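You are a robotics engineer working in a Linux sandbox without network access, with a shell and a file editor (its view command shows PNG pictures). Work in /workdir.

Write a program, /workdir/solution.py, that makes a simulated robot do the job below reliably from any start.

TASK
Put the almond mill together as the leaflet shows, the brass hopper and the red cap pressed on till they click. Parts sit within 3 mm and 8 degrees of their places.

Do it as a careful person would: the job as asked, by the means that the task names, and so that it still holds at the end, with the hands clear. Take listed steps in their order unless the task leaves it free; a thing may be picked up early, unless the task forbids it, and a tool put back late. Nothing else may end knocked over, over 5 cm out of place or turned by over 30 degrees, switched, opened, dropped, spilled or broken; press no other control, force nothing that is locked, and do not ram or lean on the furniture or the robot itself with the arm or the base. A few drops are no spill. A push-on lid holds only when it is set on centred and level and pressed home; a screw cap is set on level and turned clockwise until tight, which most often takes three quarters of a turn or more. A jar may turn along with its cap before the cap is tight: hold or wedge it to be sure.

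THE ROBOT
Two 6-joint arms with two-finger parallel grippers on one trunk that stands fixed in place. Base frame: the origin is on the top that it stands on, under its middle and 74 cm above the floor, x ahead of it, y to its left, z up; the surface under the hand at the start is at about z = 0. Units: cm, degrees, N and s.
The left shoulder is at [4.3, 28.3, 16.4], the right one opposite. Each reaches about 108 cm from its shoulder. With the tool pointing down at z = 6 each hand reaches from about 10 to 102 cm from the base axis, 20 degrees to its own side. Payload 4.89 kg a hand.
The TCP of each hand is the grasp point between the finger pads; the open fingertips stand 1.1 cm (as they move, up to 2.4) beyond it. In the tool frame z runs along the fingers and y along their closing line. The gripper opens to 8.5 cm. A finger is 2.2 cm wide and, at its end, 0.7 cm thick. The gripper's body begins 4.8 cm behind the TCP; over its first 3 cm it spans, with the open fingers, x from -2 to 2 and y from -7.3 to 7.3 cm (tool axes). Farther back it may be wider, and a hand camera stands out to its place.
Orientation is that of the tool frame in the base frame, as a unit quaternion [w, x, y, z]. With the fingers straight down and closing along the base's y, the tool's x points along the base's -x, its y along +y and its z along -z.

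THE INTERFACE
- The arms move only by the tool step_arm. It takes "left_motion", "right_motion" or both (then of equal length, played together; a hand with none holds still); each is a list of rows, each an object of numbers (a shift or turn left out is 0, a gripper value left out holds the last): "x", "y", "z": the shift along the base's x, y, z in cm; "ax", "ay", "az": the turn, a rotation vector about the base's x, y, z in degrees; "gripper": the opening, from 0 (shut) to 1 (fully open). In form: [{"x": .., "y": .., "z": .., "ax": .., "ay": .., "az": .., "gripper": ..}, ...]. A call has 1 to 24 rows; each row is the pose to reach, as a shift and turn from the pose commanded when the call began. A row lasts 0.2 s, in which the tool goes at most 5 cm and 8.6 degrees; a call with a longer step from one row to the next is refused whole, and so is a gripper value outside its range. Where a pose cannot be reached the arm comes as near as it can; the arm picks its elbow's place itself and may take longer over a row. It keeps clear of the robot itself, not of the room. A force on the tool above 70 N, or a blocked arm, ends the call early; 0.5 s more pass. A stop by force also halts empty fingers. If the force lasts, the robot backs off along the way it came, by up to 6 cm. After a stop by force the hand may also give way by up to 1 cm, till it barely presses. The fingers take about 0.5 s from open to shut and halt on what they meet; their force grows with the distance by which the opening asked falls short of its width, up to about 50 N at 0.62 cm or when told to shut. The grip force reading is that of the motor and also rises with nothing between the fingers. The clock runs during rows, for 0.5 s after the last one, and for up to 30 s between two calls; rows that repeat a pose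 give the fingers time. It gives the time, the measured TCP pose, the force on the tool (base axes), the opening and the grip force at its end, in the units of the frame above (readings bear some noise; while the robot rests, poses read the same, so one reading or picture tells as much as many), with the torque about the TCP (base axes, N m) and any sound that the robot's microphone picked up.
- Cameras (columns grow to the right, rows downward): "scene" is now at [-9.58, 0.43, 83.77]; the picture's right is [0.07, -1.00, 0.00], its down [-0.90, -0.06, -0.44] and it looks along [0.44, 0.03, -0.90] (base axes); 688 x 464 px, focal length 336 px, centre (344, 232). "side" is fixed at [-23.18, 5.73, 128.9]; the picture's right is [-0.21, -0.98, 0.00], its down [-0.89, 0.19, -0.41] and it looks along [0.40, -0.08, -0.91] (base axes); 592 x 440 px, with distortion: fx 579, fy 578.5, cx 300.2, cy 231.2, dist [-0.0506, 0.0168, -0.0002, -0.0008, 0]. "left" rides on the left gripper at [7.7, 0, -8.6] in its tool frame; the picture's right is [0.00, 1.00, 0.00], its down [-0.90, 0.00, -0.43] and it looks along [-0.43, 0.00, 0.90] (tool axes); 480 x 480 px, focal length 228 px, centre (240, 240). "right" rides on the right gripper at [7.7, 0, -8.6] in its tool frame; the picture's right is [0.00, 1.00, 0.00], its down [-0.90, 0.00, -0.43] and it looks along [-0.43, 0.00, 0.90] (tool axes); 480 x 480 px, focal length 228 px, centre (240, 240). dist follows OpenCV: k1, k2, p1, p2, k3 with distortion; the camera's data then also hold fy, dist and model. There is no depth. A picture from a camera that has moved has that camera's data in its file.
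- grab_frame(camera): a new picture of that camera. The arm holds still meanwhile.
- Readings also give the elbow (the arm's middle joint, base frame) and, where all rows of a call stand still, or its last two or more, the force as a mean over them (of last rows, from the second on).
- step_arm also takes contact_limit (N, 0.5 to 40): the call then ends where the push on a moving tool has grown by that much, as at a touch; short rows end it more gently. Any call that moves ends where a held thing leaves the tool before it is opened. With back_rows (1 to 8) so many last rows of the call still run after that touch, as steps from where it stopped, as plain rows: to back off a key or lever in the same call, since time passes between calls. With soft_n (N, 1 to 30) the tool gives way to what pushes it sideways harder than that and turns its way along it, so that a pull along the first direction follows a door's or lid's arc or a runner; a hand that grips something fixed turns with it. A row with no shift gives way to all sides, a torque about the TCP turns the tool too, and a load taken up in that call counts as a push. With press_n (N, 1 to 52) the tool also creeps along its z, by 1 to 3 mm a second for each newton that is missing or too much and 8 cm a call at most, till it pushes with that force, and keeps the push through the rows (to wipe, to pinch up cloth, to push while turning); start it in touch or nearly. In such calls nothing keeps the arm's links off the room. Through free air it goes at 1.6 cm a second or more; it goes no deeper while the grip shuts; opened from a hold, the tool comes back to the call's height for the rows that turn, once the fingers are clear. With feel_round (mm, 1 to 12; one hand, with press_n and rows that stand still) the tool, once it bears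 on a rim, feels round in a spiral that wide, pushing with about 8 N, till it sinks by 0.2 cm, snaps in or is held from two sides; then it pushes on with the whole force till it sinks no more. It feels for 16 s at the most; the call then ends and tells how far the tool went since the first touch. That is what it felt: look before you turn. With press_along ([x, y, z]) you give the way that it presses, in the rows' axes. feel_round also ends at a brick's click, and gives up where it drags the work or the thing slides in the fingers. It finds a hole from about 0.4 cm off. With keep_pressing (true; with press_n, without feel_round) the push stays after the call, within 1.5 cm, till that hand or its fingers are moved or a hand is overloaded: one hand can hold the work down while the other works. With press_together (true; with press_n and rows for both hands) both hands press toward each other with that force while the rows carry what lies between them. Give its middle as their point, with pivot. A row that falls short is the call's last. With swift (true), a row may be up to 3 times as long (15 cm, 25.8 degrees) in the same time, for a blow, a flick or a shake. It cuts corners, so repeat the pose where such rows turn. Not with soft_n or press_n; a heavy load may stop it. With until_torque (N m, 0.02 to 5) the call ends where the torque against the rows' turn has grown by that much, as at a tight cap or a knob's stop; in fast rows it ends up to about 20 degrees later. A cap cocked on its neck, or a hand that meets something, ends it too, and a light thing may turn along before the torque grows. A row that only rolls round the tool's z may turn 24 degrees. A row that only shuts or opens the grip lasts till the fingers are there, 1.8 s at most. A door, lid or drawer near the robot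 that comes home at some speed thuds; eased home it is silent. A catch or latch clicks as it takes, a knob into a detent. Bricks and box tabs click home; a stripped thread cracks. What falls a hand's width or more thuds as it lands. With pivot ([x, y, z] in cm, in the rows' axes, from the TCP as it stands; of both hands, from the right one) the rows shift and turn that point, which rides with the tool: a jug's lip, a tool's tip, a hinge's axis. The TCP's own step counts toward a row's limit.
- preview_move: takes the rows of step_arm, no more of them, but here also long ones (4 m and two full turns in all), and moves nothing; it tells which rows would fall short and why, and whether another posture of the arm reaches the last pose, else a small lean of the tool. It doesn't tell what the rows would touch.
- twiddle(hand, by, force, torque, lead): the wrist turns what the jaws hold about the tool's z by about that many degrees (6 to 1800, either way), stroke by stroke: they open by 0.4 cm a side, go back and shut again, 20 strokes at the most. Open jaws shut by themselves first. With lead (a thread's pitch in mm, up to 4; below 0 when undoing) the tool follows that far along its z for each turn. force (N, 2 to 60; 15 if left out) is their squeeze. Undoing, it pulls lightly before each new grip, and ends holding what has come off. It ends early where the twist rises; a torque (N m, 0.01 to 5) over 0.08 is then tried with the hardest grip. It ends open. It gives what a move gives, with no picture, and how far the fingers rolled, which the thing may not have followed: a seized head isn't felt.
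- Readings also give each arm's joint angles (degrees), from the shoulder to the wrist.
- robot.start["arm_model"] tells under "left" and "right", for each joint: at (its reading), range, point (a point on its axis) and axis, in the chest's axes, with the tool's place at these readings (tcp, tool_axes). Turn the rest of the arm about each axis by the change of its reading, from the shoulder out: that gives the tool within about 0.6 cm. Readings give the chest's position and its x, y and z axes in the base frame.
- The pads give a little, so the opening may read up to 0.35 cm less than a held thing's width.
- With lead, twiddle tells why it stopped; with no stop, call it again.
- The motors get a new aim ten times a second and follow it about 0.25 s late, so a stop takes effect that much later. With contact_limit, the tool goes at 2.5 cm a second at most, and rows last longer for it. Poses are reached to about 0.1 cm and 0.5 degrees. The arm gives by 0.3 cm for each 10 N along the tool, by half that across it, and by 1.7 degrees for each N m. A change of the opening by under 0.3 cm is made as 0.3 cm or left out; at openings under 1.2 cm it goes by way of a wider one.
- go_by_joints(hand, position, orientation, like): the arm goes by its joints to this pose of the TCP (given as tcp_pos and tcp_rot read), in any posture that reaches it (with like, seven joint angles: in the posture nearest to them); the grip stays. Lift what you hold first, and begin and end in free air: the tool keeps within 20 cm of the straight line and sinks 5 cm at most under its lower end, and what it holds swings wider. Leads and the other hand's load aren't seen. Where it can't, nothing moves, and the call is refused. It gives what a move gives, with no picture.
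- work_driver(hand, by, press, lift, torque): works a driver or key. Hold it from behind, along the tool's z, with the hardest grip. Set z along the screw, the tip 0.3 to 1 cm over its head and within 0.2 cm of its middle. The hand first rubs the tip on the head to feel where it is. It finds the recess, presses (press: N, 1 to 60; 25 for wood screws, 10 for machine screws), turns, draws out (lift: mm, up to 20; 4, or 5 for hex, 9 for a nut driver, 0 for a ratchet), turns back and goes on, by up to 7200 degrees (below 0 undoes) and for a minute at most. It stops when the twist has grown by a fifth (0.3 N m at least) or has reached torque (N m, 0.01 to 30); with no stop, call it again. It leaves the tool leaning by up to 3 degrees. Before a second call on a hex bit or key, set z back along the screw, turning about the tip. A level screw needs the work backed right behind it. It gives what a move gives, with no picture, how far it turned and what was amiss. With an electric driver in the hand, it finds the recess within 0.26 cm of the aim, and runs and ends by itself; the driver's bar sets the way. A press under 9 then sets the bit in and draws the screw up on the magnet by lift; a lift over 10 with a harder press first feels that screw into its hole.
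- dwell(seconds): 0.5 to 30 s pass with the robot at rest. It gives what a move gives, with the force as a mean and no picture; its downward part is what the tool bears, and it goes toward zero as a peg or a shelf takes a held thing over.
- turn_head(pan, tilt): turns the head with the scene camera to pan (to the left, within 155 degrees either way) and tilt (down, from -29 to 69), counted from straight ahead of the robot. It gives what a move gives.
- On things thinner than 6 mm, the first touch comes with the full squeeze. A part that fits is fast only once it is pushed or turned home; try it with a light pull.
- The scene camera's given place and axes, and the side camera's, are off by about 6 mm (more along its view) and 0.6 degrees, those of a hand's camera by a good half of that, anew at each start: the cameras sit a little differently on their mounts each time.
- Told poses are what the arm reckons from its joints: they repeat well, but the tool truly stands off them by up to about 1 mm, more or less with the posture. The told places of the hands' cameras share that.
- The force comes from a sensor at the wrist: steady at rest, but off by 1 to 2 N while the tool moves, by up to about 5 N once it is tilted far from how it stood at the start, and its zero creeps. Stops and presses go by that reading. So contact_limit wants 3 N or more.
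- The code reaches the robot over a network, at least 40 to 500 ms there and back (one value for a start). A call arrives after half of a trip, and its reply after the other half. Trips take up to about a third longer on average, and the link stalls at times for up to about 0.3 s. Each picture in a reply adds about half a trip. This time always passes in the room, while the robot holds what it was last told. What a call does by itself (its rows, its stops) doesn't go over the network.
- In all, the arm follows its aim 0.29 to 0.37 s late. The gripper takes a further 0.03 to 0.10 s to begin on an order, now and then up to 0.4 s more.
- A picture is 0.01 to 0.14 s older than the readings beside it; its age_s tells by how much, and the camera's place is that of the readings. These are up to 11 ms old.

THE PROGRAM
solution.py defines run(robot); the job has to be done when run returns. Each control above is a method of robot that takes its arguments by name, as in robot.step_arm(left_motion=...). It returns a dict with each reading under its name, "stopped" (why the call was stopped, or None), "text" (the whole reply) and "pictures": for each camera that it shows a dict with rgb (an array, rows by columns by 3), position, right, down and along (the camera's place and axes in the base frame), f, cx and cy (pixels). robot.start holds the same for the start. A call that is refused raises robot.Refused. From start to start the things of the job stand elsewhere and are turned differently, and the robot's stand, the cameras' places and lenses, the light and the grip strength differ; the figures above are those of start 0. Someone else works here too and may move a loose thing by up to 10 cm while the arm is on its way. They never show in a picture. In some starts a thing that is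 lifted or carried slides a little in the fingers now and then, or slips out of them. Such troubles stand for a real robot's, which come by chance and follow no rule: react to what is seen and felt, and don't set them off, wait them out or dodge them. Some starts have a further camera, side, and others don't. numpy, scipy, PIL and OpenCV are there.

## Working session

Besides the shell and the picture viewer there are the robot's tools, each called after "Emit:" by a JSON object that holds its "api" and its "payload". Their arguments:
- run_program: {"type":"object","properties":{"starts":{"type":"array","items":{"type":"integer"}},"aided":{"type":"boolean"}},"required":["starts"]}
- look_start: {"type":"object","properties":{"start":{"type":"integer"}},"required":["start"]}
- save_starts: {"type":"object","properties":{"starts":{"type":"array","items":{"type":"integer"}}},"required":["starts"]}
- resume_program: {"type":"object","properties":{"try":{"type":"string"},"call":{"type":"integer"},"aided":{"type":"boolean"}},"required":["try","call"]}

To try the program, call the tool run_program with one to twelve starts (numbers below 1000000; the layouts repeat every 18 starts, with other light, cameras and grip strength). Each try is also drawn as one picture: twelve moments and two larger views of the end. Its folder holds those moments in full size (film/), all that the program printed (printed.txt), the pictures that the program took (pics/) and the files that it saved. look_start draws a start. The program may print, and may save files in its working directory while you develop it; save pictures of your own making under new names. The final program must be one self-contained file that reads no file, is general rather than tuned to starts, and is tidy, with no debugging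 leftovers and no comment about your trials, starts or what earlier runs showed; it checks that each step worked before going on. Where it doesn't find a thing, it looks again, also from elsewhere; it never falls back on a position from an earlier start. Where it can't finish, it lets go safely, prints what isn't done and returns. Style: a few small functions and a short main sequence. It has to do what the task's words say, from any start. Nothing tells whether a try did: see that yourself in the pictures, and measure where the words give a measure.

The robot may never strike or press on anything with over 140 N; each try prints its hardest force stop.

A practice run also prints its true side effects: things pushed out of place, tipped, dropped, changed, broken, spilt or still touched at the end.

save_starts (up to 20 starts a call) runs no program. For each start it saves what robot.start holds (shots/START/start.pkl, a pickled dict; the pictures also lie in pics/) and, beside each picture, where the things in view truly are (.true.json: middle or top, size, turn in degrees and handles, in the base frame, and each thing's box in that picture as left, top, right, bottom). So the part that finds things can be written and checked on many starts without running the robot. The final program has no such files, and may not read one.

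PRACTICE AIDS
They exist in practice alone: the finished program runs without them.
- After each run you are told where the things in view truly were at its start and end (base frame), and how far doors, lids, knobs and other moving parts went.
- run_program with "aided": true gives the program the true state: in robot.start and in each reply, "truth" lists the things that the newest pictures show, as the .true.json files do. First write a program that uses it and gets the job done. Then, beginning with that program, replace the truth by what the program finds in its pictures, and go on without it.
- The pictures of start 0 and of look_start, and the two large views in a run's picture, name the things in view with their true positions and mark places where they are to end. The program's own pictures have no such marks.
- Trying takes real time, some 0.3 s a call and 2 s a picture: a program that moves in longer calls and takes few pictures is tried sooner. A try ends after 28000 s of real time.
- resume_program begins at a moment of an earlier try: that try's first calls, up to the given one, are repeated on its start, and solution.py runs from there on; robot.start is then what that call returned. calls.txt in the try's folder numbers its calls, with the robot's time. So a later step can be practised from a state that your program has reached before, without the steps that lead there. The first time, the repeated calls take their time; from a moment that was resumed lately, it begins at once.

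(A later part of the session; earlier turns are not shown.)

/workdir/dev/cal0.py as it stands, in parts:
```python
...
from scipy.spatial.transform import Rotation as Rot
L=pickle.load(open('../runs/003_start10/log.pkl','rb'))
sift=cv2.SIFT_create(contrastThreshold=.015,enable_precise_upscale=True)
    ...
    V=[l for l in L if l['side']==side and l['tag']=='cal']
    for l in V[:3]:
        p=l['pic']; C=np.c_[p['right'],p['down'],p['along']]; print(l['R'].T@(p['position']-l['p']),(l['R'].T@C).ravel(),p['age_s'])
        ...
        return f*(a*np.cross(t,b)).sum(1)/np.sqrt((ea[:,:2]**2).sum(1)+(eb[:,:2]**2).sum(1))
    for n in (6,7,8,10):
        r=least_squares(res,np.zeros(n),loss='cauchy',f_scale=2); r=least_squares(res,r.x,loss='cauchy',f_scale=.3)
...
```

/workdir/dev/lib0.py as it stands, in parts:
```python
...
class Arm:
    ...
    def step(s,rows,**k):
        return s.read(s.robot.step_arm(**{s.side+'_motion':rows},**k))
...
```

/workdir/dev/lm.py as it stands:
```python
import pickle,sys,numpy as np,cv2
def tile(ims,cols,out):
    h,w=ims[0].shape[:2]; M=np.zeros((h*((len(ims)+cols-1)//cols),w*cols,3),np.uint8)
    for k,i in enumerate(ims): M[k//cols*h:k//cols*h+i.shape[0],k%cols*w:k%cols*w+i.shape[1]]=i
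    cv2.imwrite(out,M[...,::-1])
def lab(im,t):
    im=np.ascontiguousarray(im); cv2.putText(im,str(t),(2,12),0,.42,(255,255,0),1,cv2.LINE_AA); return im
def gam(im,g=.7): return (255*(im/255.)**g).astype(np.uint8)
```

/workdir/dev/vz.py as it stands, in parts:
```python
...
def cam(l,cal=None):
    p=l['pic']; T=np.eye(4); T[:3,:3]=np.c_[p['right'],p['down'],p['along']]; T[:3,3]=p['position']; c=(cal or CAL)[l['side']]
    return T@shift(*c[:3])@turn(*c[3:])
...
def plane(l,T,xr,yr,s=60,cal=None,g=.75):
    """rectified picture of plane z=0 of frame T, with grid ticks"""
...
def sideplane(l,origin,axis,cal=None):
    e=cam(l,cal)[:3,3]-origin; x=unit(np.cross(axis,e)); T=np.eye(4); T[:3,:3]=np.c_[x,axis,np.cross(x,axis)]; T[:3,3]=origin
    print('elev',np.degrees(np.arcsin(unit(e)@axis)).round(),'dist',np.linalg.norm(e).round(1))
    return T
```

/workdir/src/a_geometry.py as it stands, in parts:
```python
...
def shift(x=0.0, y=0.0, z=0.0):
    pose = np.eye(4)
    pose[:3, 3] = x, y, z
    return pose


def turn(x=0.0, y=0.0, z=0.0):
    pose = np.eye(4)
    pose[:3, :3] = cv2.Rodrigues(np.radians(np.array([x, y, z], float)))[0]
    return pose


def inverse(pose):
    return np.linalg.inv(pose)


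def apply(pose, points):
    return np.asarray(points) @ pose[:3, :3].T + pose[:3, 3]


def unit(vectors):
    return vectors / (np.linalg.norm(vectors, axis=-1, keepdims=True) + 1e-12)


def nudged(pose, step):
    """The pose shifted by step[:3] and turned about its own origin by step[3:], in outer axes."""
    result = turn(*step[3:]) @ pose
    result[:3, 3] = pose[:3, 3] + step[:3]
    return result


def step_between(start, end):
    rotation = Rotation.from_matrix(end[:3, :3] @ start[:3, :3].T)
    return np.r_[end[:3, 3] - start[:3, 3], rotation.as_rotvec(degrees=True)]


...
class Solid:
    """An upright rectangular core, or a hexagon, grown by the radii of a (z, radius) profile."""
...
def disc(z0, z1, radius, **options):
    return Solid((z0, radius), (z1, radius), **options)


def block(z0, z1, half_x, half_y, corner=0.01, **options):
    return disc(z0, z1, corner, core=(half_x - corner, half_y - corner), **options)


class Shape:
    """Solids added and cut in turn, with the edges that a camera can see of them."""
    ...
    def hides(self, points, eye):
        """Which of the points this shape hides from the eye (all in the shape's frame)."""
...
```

Emit:
{"api": "run_program", "payload": {"starts": [1000], "aided": true}}

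```text
start 1000: the program ran to its end; ended at 563 s after 304 calls; force stops 6, the hardest at 106 N; side effects: none; picture: runs/005_start1000/film.png
truly, at the start (base frame, cm): mill foot middle [41.5, 0.2, 1.4], turned -178.0 degrees; catch cup middle [42.7, 31.4, 3.8], turned -152.0 degrees; burr housing middle [26.6, 23.6, 2.3], turned -165.0 degrees; ring burr middle [35.0, 12.9, 2.1], turned -54.0 degrees; burr spindle middle [41.5, 19.2, 6.6], turned -79.0 degrees; hopper lid middle [37.0, -28.2, 2.0], turned -173.0 degrees; mill crank middle [48.7, -27.7, 2.1], turned 167.0 degrees; wooden grip middle [35.7, -14.9, 2.8], turned -92.0 degrees; hopper middle [44.7, -19.0, 4.1], turned 31.0 degrees; spindle cap middle [37.6, -10.5, 1.8], turned 15.0 degrees; mill leaflet middle [61.8, 1.0, 13.3], turned -89.0 degrees; napkin middle [38.6, -53.8, 3.2], its own corners [[39.8, -46.5, 0.0], [44.9, -54.2, 0.4], [37.7, -61.8, 0.1], [34.3, -54.5, 3.5]], 19% lying open; crank board middle [37.0, -21.5, 1.0], turned -90.0 degrees; mill parts board middle [34.5, 23.4, 1.2], turned -79.0 degrees
truly, at the end (base frame, cm): mill foot middle [41.5, 2.0, 1.4], turned -178.0 degrees; catch cup middle [42.3, 22.8, 3.8], turned 171.0 degrees; burr housing middle [42.3, 22.9, 7.0], turned 171.0 degrees; ring burr middle [42.3, 22.9, 8.1], turned -9.0 degrees; burr spindle middle [41.2, 18.8, 6.6], turned -97.0 degrees; hopper lid middle [40.1, 13.7, 2.0], turned -144.0 degrees; mill crank middle [31.0, -6.5, 1.5], turned 144.0 degrees; wooden grip middle [28.0, -4.3, 2.4], turned -93.0 degrees; hopper middle [34.4, 9.1, 3.1], turned 129.0 degrees; spindle cap middle [44.9, 18.1, 1.9], turned -43.0 degrees; mill parts board middle [34.3, 23.1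, 1.2], turned -79.0 degrees; crank board middle [37.0, -22.4, 1.0], turned -90.0 degrees; napkin middle [38.6, -53.8, 3.2], its own corners [[39.8, -46.5, 0.0], [44.9, -54.2, 0.4], [37.7, -61.8, 0.1], [34.3, -54.5, 3.5]], 19% lying open
 got
touch 479.7 [39.1  11.89 29.38] [-0.7 -4.4 -0.4] 1.76 stopped in row 1 (right hand): the force on the tool changed by as much as was asked (hand on the other arm); the commanded pose now lies on the row's line, as far along as the tool got {'stops so far': '5, the hardest at 106 N', 'stopped in row 1 (right hand)': "the force on the tool changed by as much as was asked (hand on the other arm); the commanded pose now lies on the row's line, as far along as the tool got"}
feel 489.1 [40.03 13.16 21.47] [-0.7 -1.  -0.8] 1.76 None {'the right tool went since the first touch': [0.84, 1.24, -7.74], 'stops so far': '5, the hardest at 106 N'}
real 13.627357244491577
STOP stopped in row 1 (right hand): the force on the tool changed by as much as was asked (hand on the other arm); the commanded pose now lies on the row's line, as far along as the tool got
touch 490.4 [40.08 13.15 21.31] [-0.4 -0.6 -1.2] 1.76 stopped in row 1 (right hand): the force on the tool changed by as much as was asked (hand on the other arm); the commanded pose now lies on the row's line, as far along as the tool got {'stops so far': '5, the hardest at 106 N', 'stopped in row 1 (right hand)': "the force on the tool changed by as much as was asked (hand on the other arm); the commanded pose now lies on the row's line, as far along as the tool got"}
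{'name': 'spindle cap', 'centre': [44.9, 18.1, 1.9], 'size': [1.8, 1.8, 1.5], 'yaw': -43.0, 'tilt': 88, 'foot_top_z': [0.6, 3.1]}
STOP stopped in row 2 (right hand): the force on the tool passed its limit at 94 N (the readings are from after the stop) (hand on the other arm); the commanded pose is now the measured one
wooden grip grip 506.1 [ 35.68 -15.61   4.86] [-0.3 -0.5  0.2] 2.56 None {'stops so far': '6, the hardest at 106 N'}
{'name': 'wooden grip', 'centre': [28.1, -4.4, 21.7], 'size': [2.6, 2.6, 3.6], 'yaw': -93.0, 'tilt': 1, 'foot_top_z': [19.9, 23.6]} {'name': 'burr spindle', 'centre': [41.2, 18.8, 6.6], 'size': [2.4, 2.4, 10.8], 'yaw': -97.0, 'tilt': 0, 'foot_top_z': [1.2, 12.0]}
touch 533.3 [28.05 -4.52 18.78] [-0.3 -0.8  0.2] 2.56 None {'stops so far': '6, the hardest at 106 N'}
feel 546.1 [28.05 -4.57 10.77] [-0.5 -0.7 -0.1] 2.56 None {'stops so far': '6, the hardest at 106 N'}
real 15.137361526489258
touch 548.2 [28.07 -4.51  7.77] [-0.6 -0.2  0.2] 2.56 None {'stops so far': '6, the hardest at 106 N'}
{'name': 'wooden grip', 'centre': [28.0, -4.3, 2.4], 'size': [2.6, 2.6, 3.6], 'yaw': -93.0, 'tilt': 6, 'foot_top_z': [0.4, 4.4]}
```

```bash
cd /workdir; sed 's/the force on the tool changed by as much as was asked; the commanded pose now lies on the row.s line, as far along as the tool got/TOUCH/; s/.size.: [^]]*], //g; s/.name.: //g' runs/004*/printed.txt | grep -v '^STOP.*TOUCH' | head -42
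```

```text
sed: can't read runs/004*/printed.txt: No such file or directory
```

```bash
cd /workdir; cat > dev/pr.sh <<'E'
sed 's/the force on the tool changed by as much as was asked/TOUCH/g; s/; the commanded pose now lies on the row.s line, as far along as the tool got//g; s/.size.: [^]]*], //g; s/.name.: //g; s/.stops so far.: [^N]*N.,\?//; s/.stopped in row . ([a-z]* hand).: "[^"]*"//' $1/printed.txt
E
sh dev/pr.sh runs/005_start1000 | head -42 | cut -c1-230
```

```text
moved 2.7 [ 34.92 -35.    30.01] [-0.1 -0.5 -0.4] 8.52 None {}
[ 34.95 -35.    30.01] [0.0, 0.001, 1.0, 0.001]
[ 34.95 -35.    30.01] [0.0, 0.001, 1.0, 0.001]
[ 34.95 -35.    30.01] [0.0, 0.001, 1.0, 0.001]
[ 34.95 -35.    30.01] [0.0, 0.001, 1.0, 0.001]
[ 35.06 -34.97  30.01] [0.0, 0.001, 1.0, 0.001]
[ 35.06 -34.96  30.  ] [0.0, -0.004, 1.0, -0.004]
catch cup grip 39.9 [42.7  31.39  6.05] [ 0.5 -0.1  3.4] 5.8 None {}
STOP stopped in row 6 (left hand): the held thing left the tool; the commanded pose is now the measured one
{'catch cup', 'centre': [42.4, 23.8, 3.8], 'yaw': 174.0, 'tilt': 0, 'foot_top_z': [1.0, 6.5]} {'mill foot', 'centre': [41.5, 0.2, 1.4], 'yaw': -178.0, 'tilt': 0, 'foot_top_z': [0.0, 2.7]}
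STOP stopped in row 4 (right hand): the force on the tool passed its limit at 89 N (the readings are from after the stop) (hand on the other arm); the commanded pose is now the measured one
STOP stopped in row 1 (left hand): TOUCH
touch 67.2 [41.69 -6.29  9.22] [ 0.4  0.  -0.3] 0.0 stopped in row 1 (left hand): TOUCH { }
feel 75.7 [41.69 -6.89  2.42] [ 0.4 -0.3  1.1] 0.0 stopped in row 2 (left hand): it sank and bears again, or is held from two sides; the commanded pose is now the measured one {'the left tool went since the first touch': [-0.02, -
real 8.220942497253418
STOP stopped in row 1 (left hand): TOUCH
touch 76.9 [41.7  -6.89  2.42] [ 1.  -0.2  1. ] 0.0 stopped in row 1 (left hand): TOUCH { }
{'catch cup', 'centre': [42.4, 23.8, 3.8], 'yaw': 174.0, 'tilt': 0, 'foot_top_z': [1.0, 6.5]}
STOP stopped in row 3 (left hand): the force on the tool passed its limit at 85 N (the readings are from after the stop) (hand on the other arm); the commanded pose is now the measured one
burr housing grip 94.3 [26.61 23.61  3.52] [ 0.8 -0.1  0. ] 5.8 None {}
{'burr housing', 'centre': [41.8, 23.8, 9.5], 'yaw': 174.0, 'tilt': 1, 'foot_top_z': [8.2, 10.8]} {'catch cup', 'centre': [42.4, 23.8, 3.8], 'yaw': 174.0, 'tilt': 0, 'foot_top_z': [1.0, 6.5]}
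STOP stopped in row 2 (left hand): TOUCH
touch 121.4 [43.02 23.73  8.89] [ 0.5 -0.3 -0.6] 5.8 stopped in row 2 (left hand): TOUCH { }
feel 131.9 [43.25 24.08  8.27] [0.2 0.  0.4] 5.8 stopped in row 2 (left hand): it sank and bears again, or is held from two sides; the commanded pose is now the measured one {'the left tool went since the first touch': [0.16, 0.3,
real 21.66944932937622
STOP stopped in row 1 (left hand): TOUCH
touch 133.1 [43.27 24.09  8.27] [ 0.4 -0.2  0.7] 5.8 stopped in row 1 (left hand): TOUCH { }
{'burr housing', 'centre': [42.7, 24.1, 7.0], 'yaw': 174.0, 'tilt': 0, 'foot_top_z': [5.7, 8.2]}
ring burr grip 148.6 [34.66 12.58  4.7 ] [-0.2  0.2  0.5] 3.67 None {}
{'ring burr', 'centre': [42.7, 24.1, 11.0], 'yaw': -6.0, 'tilt': 0, 'foot_top_z': [9.9, 12.1]} {'burr housing', 'centre': [42.7, 24.1, 7.0], 'yaw': 174.0, 'tilt': 0, 'foot_top_z': [5.7, 8.2]}
STOP stopped in row 2 (left hand): TOUCH
touch 175.4 [42.71 24.11 10.68] [0.2 0.  0.8] 3.67 stopped in row 2 (left hand): TOUCH { }
feel 192.8 [42.71 24.2  10.69] [-0.5 -1.5  9.6] 3.67 None {'the left tool went since the first touch': [-0.03, 0.09, -0.01], }
real 59.728968143463135
STOP stopped in row 1 (left hand): TOUCH
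touch 194.0 [42.72 24.2  10.69] [ 0.6 -0.3  2.1] 3.67 stopped in row 1 (left hand): TOUCH { }
{'ring burr', 'centre': [42.7, 24.2, 8.1], 'yaw': -6.0, 'tilt': 0, 'foot_top_z': [7.0, 9.2]}
burr spindle grip 209.7 [41.17 18.75 10.45] [0.5 0.5 0.3] 1.0 None {}
STOP stopped in row 4 (left hand): the held thing left the tool; the commanded pose is now the measured one
{'burr spindle', 'centre': [41.2, 18.8, 6.6], 'yaw': -103.0, 'tilt': 0, 'foot_top_z': [1.2, 12.0]} {'burr housing', 'centre': [42.7, 24.1, 7.0], 'yaw': 173.0, 'tilt': 0, 'foot_top_z': [5.7, 8.2]}
touch 236.5 [44.2  29.56 12.89] [0.3 0.2 0.3] 0.0 None {}
feel 251.7 [44.18 29.65  4.89] [0.5 0.  0.1] 0.0 None {'the left tool went since the first touch': [-0.12, 0.06, -0.81], }
```

```bash
cd /workdir; sh dev/pr.sh runs/005_start1000 | tail -n +43 | grep -E 'grip |left the tool|limit' | cut -c1-130; sed -n 18,34p runs/005_start1000/calls.txt | tr '\n' ';'; cd dev; python3 - <<'E'
from vz import *
L=pickle.load(open('../runs/005_start1000/log.pkl','rb'))
for i,l in enumerate(L):
    if l['tag'].endswith(('held','shown')):
        n=l['tag'].rsplit(' ',1)[0]; t=[t for t in l['truth'] if t['name']==n]
        if l['tag'].endswith('held') or L[i-1]['tag']!=l['tag']: print(i,l['tag'],(l['other'] or [l['p']])[0],t and (t[0]['centre'],t[0]['tilt']))
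ims=[lab(gam(cv2.resize(l['pic']['rgb'][::-1,::-1][180:400,130:350],(200,200))),i) for i,l in enumerate(L) if l['tag'].endswith('shown')]
tile(ims,9,'../pics/a.png')
E
```

```text
hopper grip 296.3 [ 44.72 -19.7    6.54] [-0.8 -0.4 -0.2] 5.69 None {}
STOP stopped in row 7 (right hand): the force on the tool passed its limit at 102 N (the readings are from after the stop) (hand o
hopper lid grip 349.4 [ 36.88 -28.88   4.48] [-0.9 -0.2  0. ] 2.16 None {}
STOP stopped in row 14 (right hand): the force on the tool passed its limit at 105 N (the readings are from after the stop) (hand 
mill crank grip 398.9 [ 48.65 -28.34   3.61] [-1.  -0.9  0. ] 1.2 None {}
spindle cap grip 454.1 [ 37.55 -11.27   3.77] [-0.3 -1.1 -0.4] 1.76 None {}
STOP stopped in row 14 (right hand): the force on the tool passed its limit at 106 N (the readings are from after the stop) (hand 
STOP stopped in row 2 (right hand): the force on the tool passed its limit at 94 N (the readings are from after the stop) (hand on
wooden grip grip 506.1 [ 35.68 -15.61   4.86] [-0.3 -0.5  0.2] 2.56 None {}
18 30.1 s grab_frame;19 32.5 s step_arm;20 34.1 s step_arm;21 35.7 s step_arm;22 38.1 s step_arm;23 39.9 s step_arm;24 42.0 s step_arm;25 42.2 s grab_frame;26 46.1 s step_arm;27 48.0 s step_arm;28 48.2 s grab_frame;29 51.8 s step_arm;30 52.0 s grab_frame;31 54.6 s step_arm;32 54.8 s grab_frame;33 57.4 s step_arm;34 61.6 s step_arm;5 catch cup held [42.69 31.38 23.95] ([42.7, 31.4, 21.6], 1)
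6 catch cup shown [37.9  23.36 27.01] ([42.4, 23.8, 3.8], 0)
14 burr housing held [26.61 23.58 23.96] ([26.6, 23.6, 22.7], 0)
15 burr housing shown [30.02 10.2  31.26] ([30.0, 10.0, 30.0], 10)
23 ring burr held [34.68 12.62 24.  ] ([34.7, 12.6, 21.4], 0)
24 ring burr shown [30.09 10.45 32.47] ([30.1, 10.0, 29.9], 10)
32 burr spindle held [41.19 18.8  22.02] ([41.2, 18.8, 6.6], 0)
33 burr spindle shown [30.04 10.64 33.8 ] ([41.2, 18.8, 6.6], 0)
46 hopper held [ 44.66 -19.74  23.96] ([44.6, -19.7, 21.5], 1)
47 hopper shown [ 30.01 -10.42  32.33] ([30.0, -10.1, 29.9], 10)
55 hopper lid held [ 36.97 -28.77  24.07] ([37.0, -28.7, 21.6], 0)
56 hopper lid shown [ 29.93 -10.41  32.43] ([29.9, -9.9, 30.0], 10)
64 mill crank held [ 48.54 -28.4   24.02] ([48.5, -28.4, 22.5], 1)
65 mill crank shown [ 29.99 -10.29  31.41] ([30.0, -10.1, 29.9], 10)
73 spindle cap held [ 37.66 -11.31  24.06] ([37.7, -11.3, 22.0], 0)
74 spindle cap shown [ 30.01 -10.31  31.9 ] ([30.0, -9.9, 30.0], 10)
82 wooden grip held [ 35.67 -15.56  23.98] ([35.7, -15.5, 21.9], 1)
83 wooden grip shown [ 30.05 -10.39  31.9 ] ([30.1, -10.0, 29.9], 10)
```

View /workdir/pics/a.png

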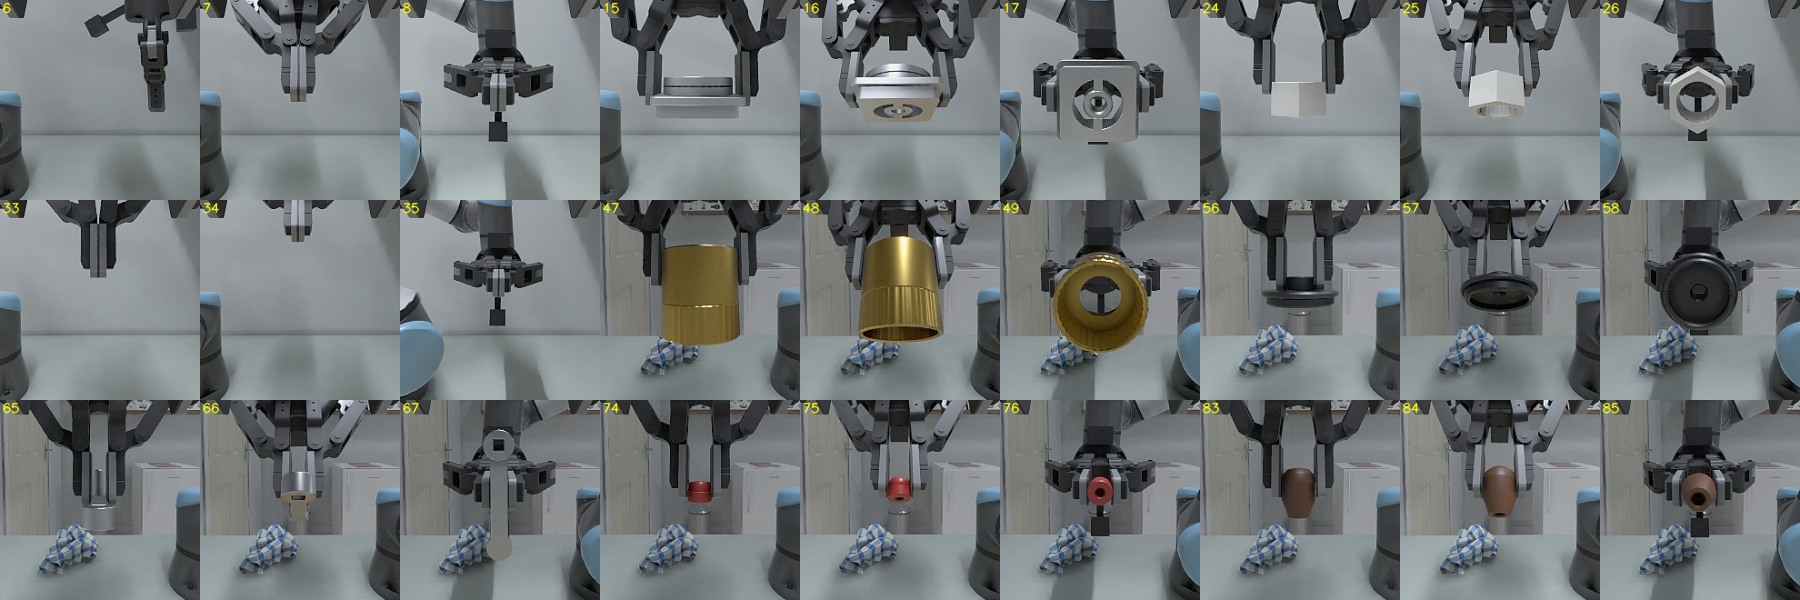

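```bash
cd /workdir/dev; sed -i "s#'../runs/003_start10/log.pkl'#sys.argv[1]#; s/for l in V\[:3\]/for l in V[:1]/; s/(6,7,8,10)/(6,)/" cal0.py; python3 cal0.py ../runs/005_start1000/log.pkl | tee /tmp/c.txt; python3 - <<'E'
from vz import *
import re
C={l.split()[0]:[float(x) for x in re.search(r'\[(.*?)\]',l).group(1).split()] for l in open('/tmp/c.txt') if l[0] in 'lr'}
print(C)
L=pickle.load(open('../runs/005_start1000/log.pkl','rb'))
ims=[]
for i,h,k in ((15,2.5,3.3),(56,2,3.3),(74,1.5,1.6),(83,3.6,2.4),(47,6.2,4)):
    p,R,w=L[i]['other']; n=L[i]['tag'][:-6]; c=np.array([t for t in L[i]['truth'] if t['name']==n][0]['centre'])
    ims.append(plane(L[i],sideplane(L[i],c+R[:,2]*h/2,-R[:,2],C),(-k,k),(h/2-k,h/2+k),190/k,C,.6)[:380,:380])
for i,h,k in ((26,2.2,2.5),(58,2,3.3),(76,1.5,1.6),(85,3.6,1.6),(49,6.2,3.3)):
    p,R,w=L[i]['other']; n=L[i]['tag'][:-6]; c=np.array([t for t in L[i]['truth'] if t['name']==n][0]['centre'])
    T=np.eye(4);T[:3,:3]=R;T[:3,3]=c+R[:,2]*h/2
    ims.append(plane(L[i],T,(-k,k),(-k,k),190/k,C,.6)[:380,:380])
tile(ims,5,'../pics/a.png')
E
```

```text
[ 7.765  0.069 -8.649] [ 0.    -0.903 -0.43   1.     0.001 -0.001  0.001 -0.43   0.903] 0.126
left 305 156 0.24473063192954697 [-0.377 -0.211 -0.78   0.678  0.687  0.142] +- [0.014 0.032 0.059 0.066 0.041 0.068]
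[ 7.604 -0.056 -8.528] [ 0.001 -0.903 -0.43   1.     0.001  0.     0.    -0.431  0.903] 0.125
right 367 246 0.21518655951536014 [ 0.326 -0.124 -0.12   0.096 -1.106  0.226] +- [0.013 0.029 0.04  0.046 0.037 0.049]
{'left': [-0.377, -0.211, -0.78, 0.678, 0.687, 0.142], 'right': [0.326, -0.124, -0.12, 0.096, -1.106, 0.226]}
elev 8.0 dist 15.3
elev 7.0 dist 15.8
elev 6.0 dist 15.8
elev 10.0 dist 16.1
elev 15.0 dist 16.5
```

View /workdir/pics/a.png

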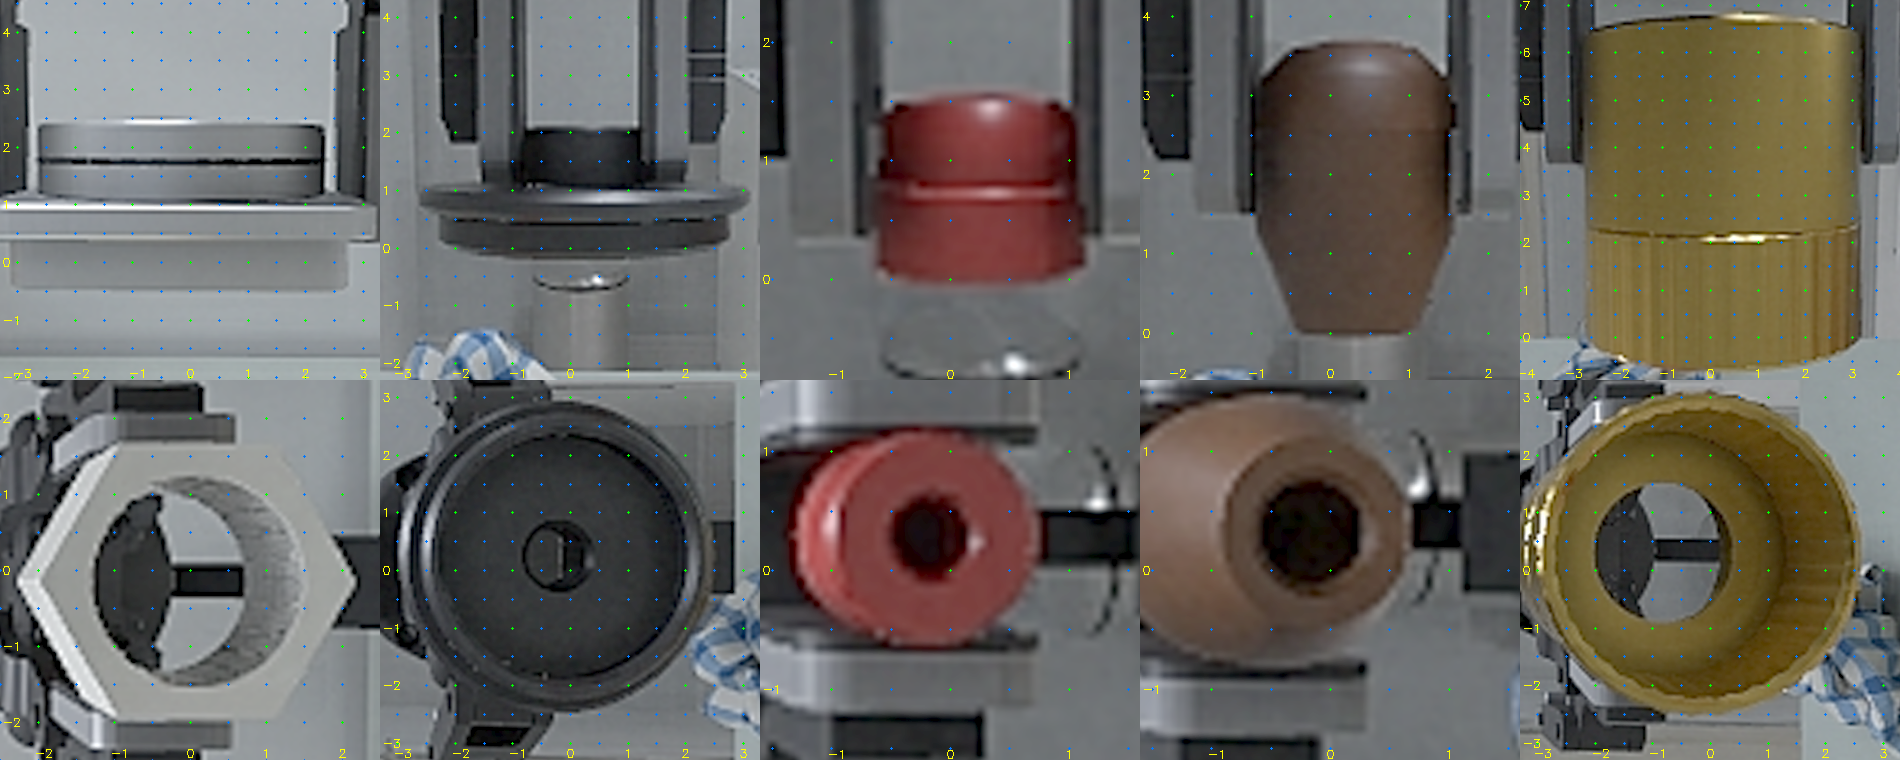

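```bash
cd /workdir/src; cat > b_models.py <<'E'
from a_geometry import *  # DEV


FOOT = Shape(block(0, 1.2, 6, 6, 1.5), block(1.2, 2.7, 5.3, 5.3, 1.4), block(1.2, 3, 3, 3, cut=True), spacing=0.6)
CUP = Shape(block(0, 5.5, 2.9, 2.9, 0.3), block(0.3, 6, 2.6, 2.6, cut=True), spacing=0.4, clear=True)
HOUSING = Shape(block(0, 0.8, 2.5, 2.5, 0.3), block(0.8, 1.3, 2.9, 2.9, 0.5), disc(1.3, 2.5, 2.5),
                disc(1.3, 3, 1.95, hexagon=True, cut=True), disc(-1, 2, 1.7, cut=True),
                block(0, 1.3, 1.8, 0.3), disc(0, 1.3, 0.92), disc(-1, 2, 0.6, cut=True))
RING = Shape(disc(0, 2.2, 1.85, hexagon=True), disc(-1, 3, 1.38, cut=True), spacing=0.2)
SPINDLE = Shape(disc(0, 8.8, 0.5), Solid((1.2, 1.2), (3.2, 0.7)), block(8.8, 10, 0.38, 0.38),
                disc(10, 10.8, 0.3), spacing=0.2)
HOPPER = Shape(disc(0, 6.2, 2.85), disc(-1, 2.3, 2.6, cut=True),
               Solid((2.2, 1.45), (2.6, 1.45), (3.8, 2.6), (7, 2.6), cut=True))
LID = Shape(disc(0, 0.6, 2.5), Solid((0.6, 2.85), (0.9, 2.85), (1.15, 1.1)), disc(1, 2, 1.1),
            disc(-1, 0.6, 2.2, cut=True), disc(0, 3, 0.6, cut=True), spacing=0.25)
CRANK = Shape(disc(0, 1.2, 1), block(0.7, 1.1, 3.6, 0.6, at=(3.6, 0)), disc(0.7, 1.1, 0.9, at=(7.2, 0)),
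              disc(1.1, 3.6, 0.38, at=(7.2, 0)), block(-1, 2, 0.45, 0.45, cut=True), spacing=0.25)
CAP = Shape(Solid((0, 0.9), (1.3, 0.9), (1.5, 0.7)), disc(-1, 1, 0.37, cut=True), spacing=0.12)
GRIP = Shape(Solid((0, 0.8), (1.4, 1.25), (2.6, 1.3), (3.1, 1.18), (3.35, 0.93), (3.52, 0.55), (3.6, 0.01)),
             disc(-1, 2.6, 0.47, cut=True), spacing=0.1)
PARTS_BOARD = Shape(block(0, 1, 12, 11.5, 1.5), disc(1, 2.4, 1.1, at=(6, -5.5)), spacing=1)
CRANK_BOARD = Shape(block(0, 1, 12, 11.5, 1.5), spacing=1)
LEAFLET = Shape(block(-0.3, 0, 15, 21), spacing=1.5)
PAD = Shape(block(0, 0.7, 1.1, 1.875, 0.3), spacing=0.15)


def tip_reach(width):
    """How far the fingertips stand beyond the TCP at this opening."""
    return np.sqrt(5.75 ** 2 - (width / 2 - 0.55) ** 2) - 3.3


def pad_poses(width):
    return [turn(z=half) @ shift(0, width / 2, tip_reach(width) - 1.875) @ turn(x=-90) for half in (0, 180)]


def gripper_blocks(width):
    """The gripper as convex blocks in the tool frame, each as its 2 x 2 x 2 corners."""
    y, tip = width / 2, tip_reach(width)
    sections = [((tip, 1.1, y, y + 0.75), (tip - 1.2, 1.1, y, y + 1.35)),
                ((tip - 1.2, 1.1, y, y + 1.35), (tip - 3.8, 1.1, y, y + 1.5)),
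                ((tip - 3.8, 1.4, y, y + 1.7), (tip - 5.3, 1.4, y, y + 3.2)),
                ((tip - 3.9, 1.95, y + 0.2, y + 1.5), (-7.5, 1.95, 0.6, 2.4)),
                ((tip - 5.3, 1.4, y + 1.7, y + 3.2), (-9, 1.4, 4.2, 6.3 + width / 12)),
                ((-6.2, 2, 0, 3.5), (-9, 3.75, 0, 4.2))]
    return np.array([[[[(x, side * across, z) for x in (-half, half)] for across in span] for z, half, *span in pair]
                     for pair in sections for side in (1, -1)])
E
cat > c_vision.py <<'E'
from b_models import *  # DEV


# ---------------------------------------------------------------- pictures

def sample(image, pixels):
    pixels = pixels.astype(np.float32)
    return cv2.remap(image, pixels[..., 0], pixels[..., 1], cv2.INTER_CUBIC)


class View:
    """A picture with its camera's pose, its colour gradients and the mask of what the gripper leaves free."""
    BINS = 12

    def __init__(self, picture, hand=None):
        self.hand, self.rgb = hand, np.ascontiguousarray(picture["rgb"])
        self.focal, self.centre = picture["f"], np.array([picture["cx"], picture["cy"]]) - 0.5
        self.told = np.eye(4)
        self.told[:3] = np.c_[picture["right"], picture["down"], picture["along"], picture["position"]]
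        self.free = np.zeros(self.rgb.shape[:2], np.uint8)
        self.free[4:-4, 4:-4] = 1
        self.place(hand.mount_error if hand else np.eye(4))
        if hand:
            self.tool, self.width = self.told @ inverse(hand.told_mount), hand.width
            for corners in gripper_blocks(self.width):
                outline = cv2.convexHull(self.project(apply(self.tool, corners.reshape(-1, 3))).astype(np.int32))
                cv2.fillConvexPoly(self.free, outline, 0)
            self.free = cv2.erode(self.free, np.ones((5, 5), np.uint8))
        lab = cv2.cvtColor(self.rgb.astype(np.float32) / 255, cv2.COLOR_RGB2Lab) * np.float32([1, 1.4, 1.4])
        lab = cv2.GaussianBlur(lab, (0, 0), 0.6)
        self.gx, self.gy = (cv2.Sobel(lab, -1, *order, scale=0.125) for order in ((1, 0), (0, 1)))
        self.noise = 0.05 + 2 * float(np.median((self.gx ** 2 + self.gy ** 2)[::3, ::3].sum(2)))
        self.maps = {}

    def place(self, mount_error):
        self.camera = self.told @ mount_error
        self.to_camera, self.eye = inverse(self.camera), self.camera[:3, 3]

    def project(self, points):
        local = apply(self.to_camera, points)
        return local[..., :2] / np.maximum(local[..., 2:], 0.3) * self.focal + self.centre

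    def project_edges(self, points, directions):
        pixels = self.project(points)
        return pixels, unit(self.project(points + 0.05 * directions) - pixels)[:, ::-1] * [-1, 1]

    def cells(self, pixels):
        columns, rows = np.moveaxis(np.rint(pixels).astype(np.int32), -1, 0)
        return np.clip(rows, 0, self.free.shape[0] - 1), np.clip(columns, 0, self.free.shape[1] - 1)

    def sees(self, points, others=()):
        seen = self.free[self.cells(self.project(points))] > 0
        for shape, pose in others:
            local = inverse(pose)
            seen &= ~shape.hides(apply(local, points), apply(local, self.eye))
        return seen

    def edges_of(self, shape, pose, others=()):
        points, directions = shape.edges(apply(inverse(pose), self.eye))
        seen = self.sees(apply(pose, points), others) | (shape is PAD)
        return points[seen], directions[seen]

    def match(self, pose, edges, reach):
        """For each edge point: its normal, where along it the picture has an edge, and how good that is."""
        pixels, normals = self.project_edges(apply(pose, edges[0]), edges[1] @ pose[:3, :3].T)
        offsets = np.arange(-2 * reach - 0.5, 2 * reach + 0.6, 0.5)
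        along = pixels[:, None] + offsets[:, None] * normals[:, None]
        gx, gy = sample(self.gx, along), sample(self.gy, along)
        across = ((gx * normals[:, :1, None] + gy * normals[:, 1:, None]) ** 2).sum(2)
        quality = across / (across + self.noise) * (across / ((gx ** 2 + gy ** 2).sum(2) + 1e-9)) ** 3
        before, here, after = across[:, :-2], across[:, 1:-1], across[:, 2:]
        peak = (here > before) & (here >= after)
        exact = offsets[1:-1] + peak * 0.25 * (after - before) / np.maximum(2 * here - before - after, 1e-9)
        quality = quality[:, 1:-1] * peak * np.exp(-0.5 * (exact / reach) ** 2)
        best = np.arange(len(pixels)), (quality * here ** 0.1).argmax(1)
        return normals, (pixels * normals).sum(1) + exact[best], quality[best]

    def equations(self, pose, edges, reach, pivot):
        """Weighted normal equations for a shift, and a turn about the pivot, that lay the edges on the picture's."""
        if not len(edges[0]):
            return np.zeros((6, 6)), np.zeros(6)
        normals, found, quality = self.match(pose, edges, reach)
        points = apply(pose, edges[0])
        pixels = self.project(points)
        slope = np.stack([((self.project(points + 0.01 * axis) - pixels) * normals).sum(1) / 0.01
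                          for axis in np.eye(3)], 1)
        rows = np.c_[slope, np.radians(np.cross(points - pivot, slope))]
        return (rows.T * quality) @ rows, (rows.T * quality) @ (found - (pixels * normals).sum(1))


def support(shape, pose, views, others=()):
    """The share of the shape's visible edges that the pictures bear out."""
    qualities = [np.zeros(10)]
    for view in views:
        edges = view.edges_of(shape, pose, others)
        if len(edges[0]):
            qualities.append(view.match(pose, edges, 1.0)[2])
    return np.concatenate(qualities).mean()


def stiffness(slack, axes=np.eye(4)):
    """The weight of a prior pose that may be off by these shifts and turns along the given axes."""
    frame = np.kron(np.eye(2), axes[:3, :3])
    return frame @ np.diag(4 / np.square(slack, dtype=float)) @ frame.T


def fit(shape, start, views, others=(), prior=stiffness([1, 1, 1, 15, 15, 15]), reaches=(2.5, 1.5, 1.0)):
    """The pose near the start at which the shape's edges lie best on those of the pictures."""
    pose = start
    for reach in reaches:
        edges = [view.edges_of(shape, pose, others) for view in views]
        for _ in range(4):
            terms = [view.equations(pose, seen, reach, pose[:3, 3]) for view, seen in zip(views, edges)]
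            matrices, sides = zip(*terms, (prior, prior @ step_between(pose, start)))
            pose = nudged(pose, 1.3 * np.linalg.solve(sum(matrices), sum(sides)))
    return pose
E
cd ../dev; cat > dv.py <<'E'
from lm import *
import sys,time; sys.path.insert(0,'../src')
from c_vision import *
np.set_printoptions(precision=2,suppress=True,linewidth=170)
class H: pass
def tool_of(p,R):
    T=np.eye(4);T[:3,:3]=R;T[:3,3]=p; return T
def load(path):
    L=pickle.load(open(path,'rb')); hands={}
    for s in ('left','right'):
        h=hands[s]=H(); h.mount_error=np.eye(4); M=[]
        for l in L:
            if l['side']==s:
                p=l['pic']; M.append(inverse(tool_of(l['p'],l['R']))@tool_of(p['position'],np.c_[p['right'],p['down'],p['along']]))
        h.told_mount=np.median(M,0)
    def V(i):
        h=hands[L[i]['side']]; h.width=L[i]['w']; v=View(L[i]['pic'],h); v.i=i; return v
    return L,hands,V
def overlay(v,items,size=380,others=(),crop=None,text='',g=.75,full=False):
    px=np.vstack([v.project(apply(p,s.points)) for s,p in items]); c=(px.min(0)+px.max(0))/2; r=crop or max(np.ptp(px,axis=0))/2+7
    if full: c,r=np.array([239.5,239.5]),240
    k=size/(2*r); M=np.array([[k,0,size/2-k*c[0]],[0,k,size/2-k*c[1]]])
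    im=gam(cv2.warpAffine(v.rgb,M,(size,size),flags=cv2.INTER_CUBIC),g).copy()
    for s,p in items:
        e=v.edges_of(s,p,others)
        if len(e[0]):
            q=v.match(p,e,1.)[2]
            for u,w in zip(v.project(apply(p,e[0]))@M[:,:2].T+M[:,2],q): cv2.circle(im,(round(u[0]),round(u[1])),1 if size>250 and not full else 0,(0,255,0) if w>.35 else (255,0,255),-1)
    return lab(im,f'{getattr(v,"i","")} {text}')
SH={'mill foot':FOOT,'catch cup':CUP,'burr housing':HOUSING,'ring burr':RING,'burr spindle':SPINDLE,'hopper':HOPPER,'hopper lid':LID,'mill crank':CRANK,'spindle cap':CAP,'wooden grip':GRIP,'mill parts board':PARTS_BOARD,'crank board':CRANK_BOARD}
def true_pose(t):
    s=SH[t['name']]
    if 'board' in t['name']: return shift(*t['centre'][:2])@turn(z=t['yaw']+90)
    return shift(*t['centre'])@turn(z=t['yaw'])@shift(*-s.middle)
def tr(l,n): return [t for t in l['truth'] if t['name']==n][0]
E
python3 - <<'E'
from dv import *
L,hands,V=load('../runs/005_start1000/log.pkl')
ims=[]
for s,i,c in (('left',1,[-0.377, -0.211, -0.78, 0.678, 0.687, 0.142]),):
    hands[s].mount_error=shift(*c[:3])@turn(*c[3:])
    v=V(i); p=fit(FOOT,true_pose(tr(L[i],'mill foot')),[V(k) for k in range(5)]); ims.append(overlay(v,[(FOOT,p)],480))
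    ims.append(overlay(V(0),[(PAD,pad_poses(8.5)[0]*0+V(0).tool@pad_poses(8.51)[0])],480,g=.5,crop=60))
    ims.append(overlay(V(0),[(PAD,V(0).tool@pad_poses(8.51)[1])],480,g=.5,crop=60))
    v=V(23); ims.append(gam(v.rgb,.6)//np.where(v.free>0,1,np.array([1,2,1])[:,None,None]).transpose(1,2,0).astype(np.uint8))
tile(ims,4,'../pics/a.png')
E
```

```text
(no output)
```

View /workdir/pics/a.png

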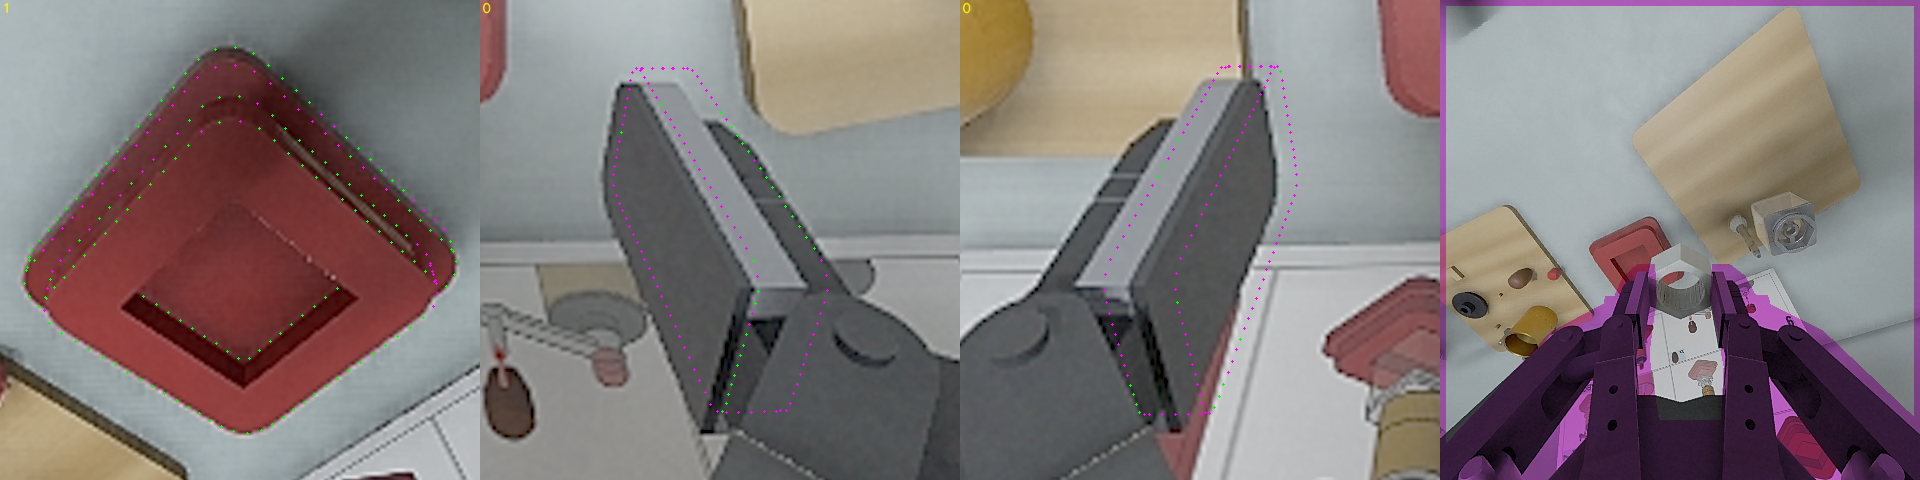

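```bash
cd /workdir; cat dev/lib0.py > solution.py; cat >> solution.py <<'E'
def run(robot):
    np.set_printoptions(precision=2,suppress=True)
    A=Arm(robot,'right'); p=A.p.copy(); R=A.R.copy()
    def go(d,n=1,hold=0,**k):
        nonlocal p
        d=np.array(d,float); rows=[dict(zip('xyz',map(float,d*(i+1)/n))) for i in range(n)]
        A.step(rows+rows[-1:]*hold,**k); p=p+d
        print(d,n,hold,k or '',A.r['clock'],'err',A.p-p,Rot.from_matrix(A.R@R.T).as_rotvec(degrees=True))
    go([-20,10,-10],6); go([0,0,0]);go([0,0,0])
    for k in range(5): go([.04,0,0])
    for k in range(5): go([-.04,0,0])
    for k in range(3): go([0,.05,0])
    for k in range(3): go([0,-.05,0])
    go([0,0,-2],2);go([0,0,-2],2,contact_limit=4);go([0,0,-1],2,contact_limit=4);go([0,0,-1],5,contact_limit=4);go([0,0,6],3);go([0,0,-2],2,1);go([0,5,0],2,1);go([0,0,-2],2,1);go([0,-5,0],2,1);go([0,0,-2],2,1)
    go([5,0,0],2,1);go([0,0,-2],2,1);go([-5,0,0],2,1);go([0,0,-2],2,1)
E
```

```text
(no output)
```

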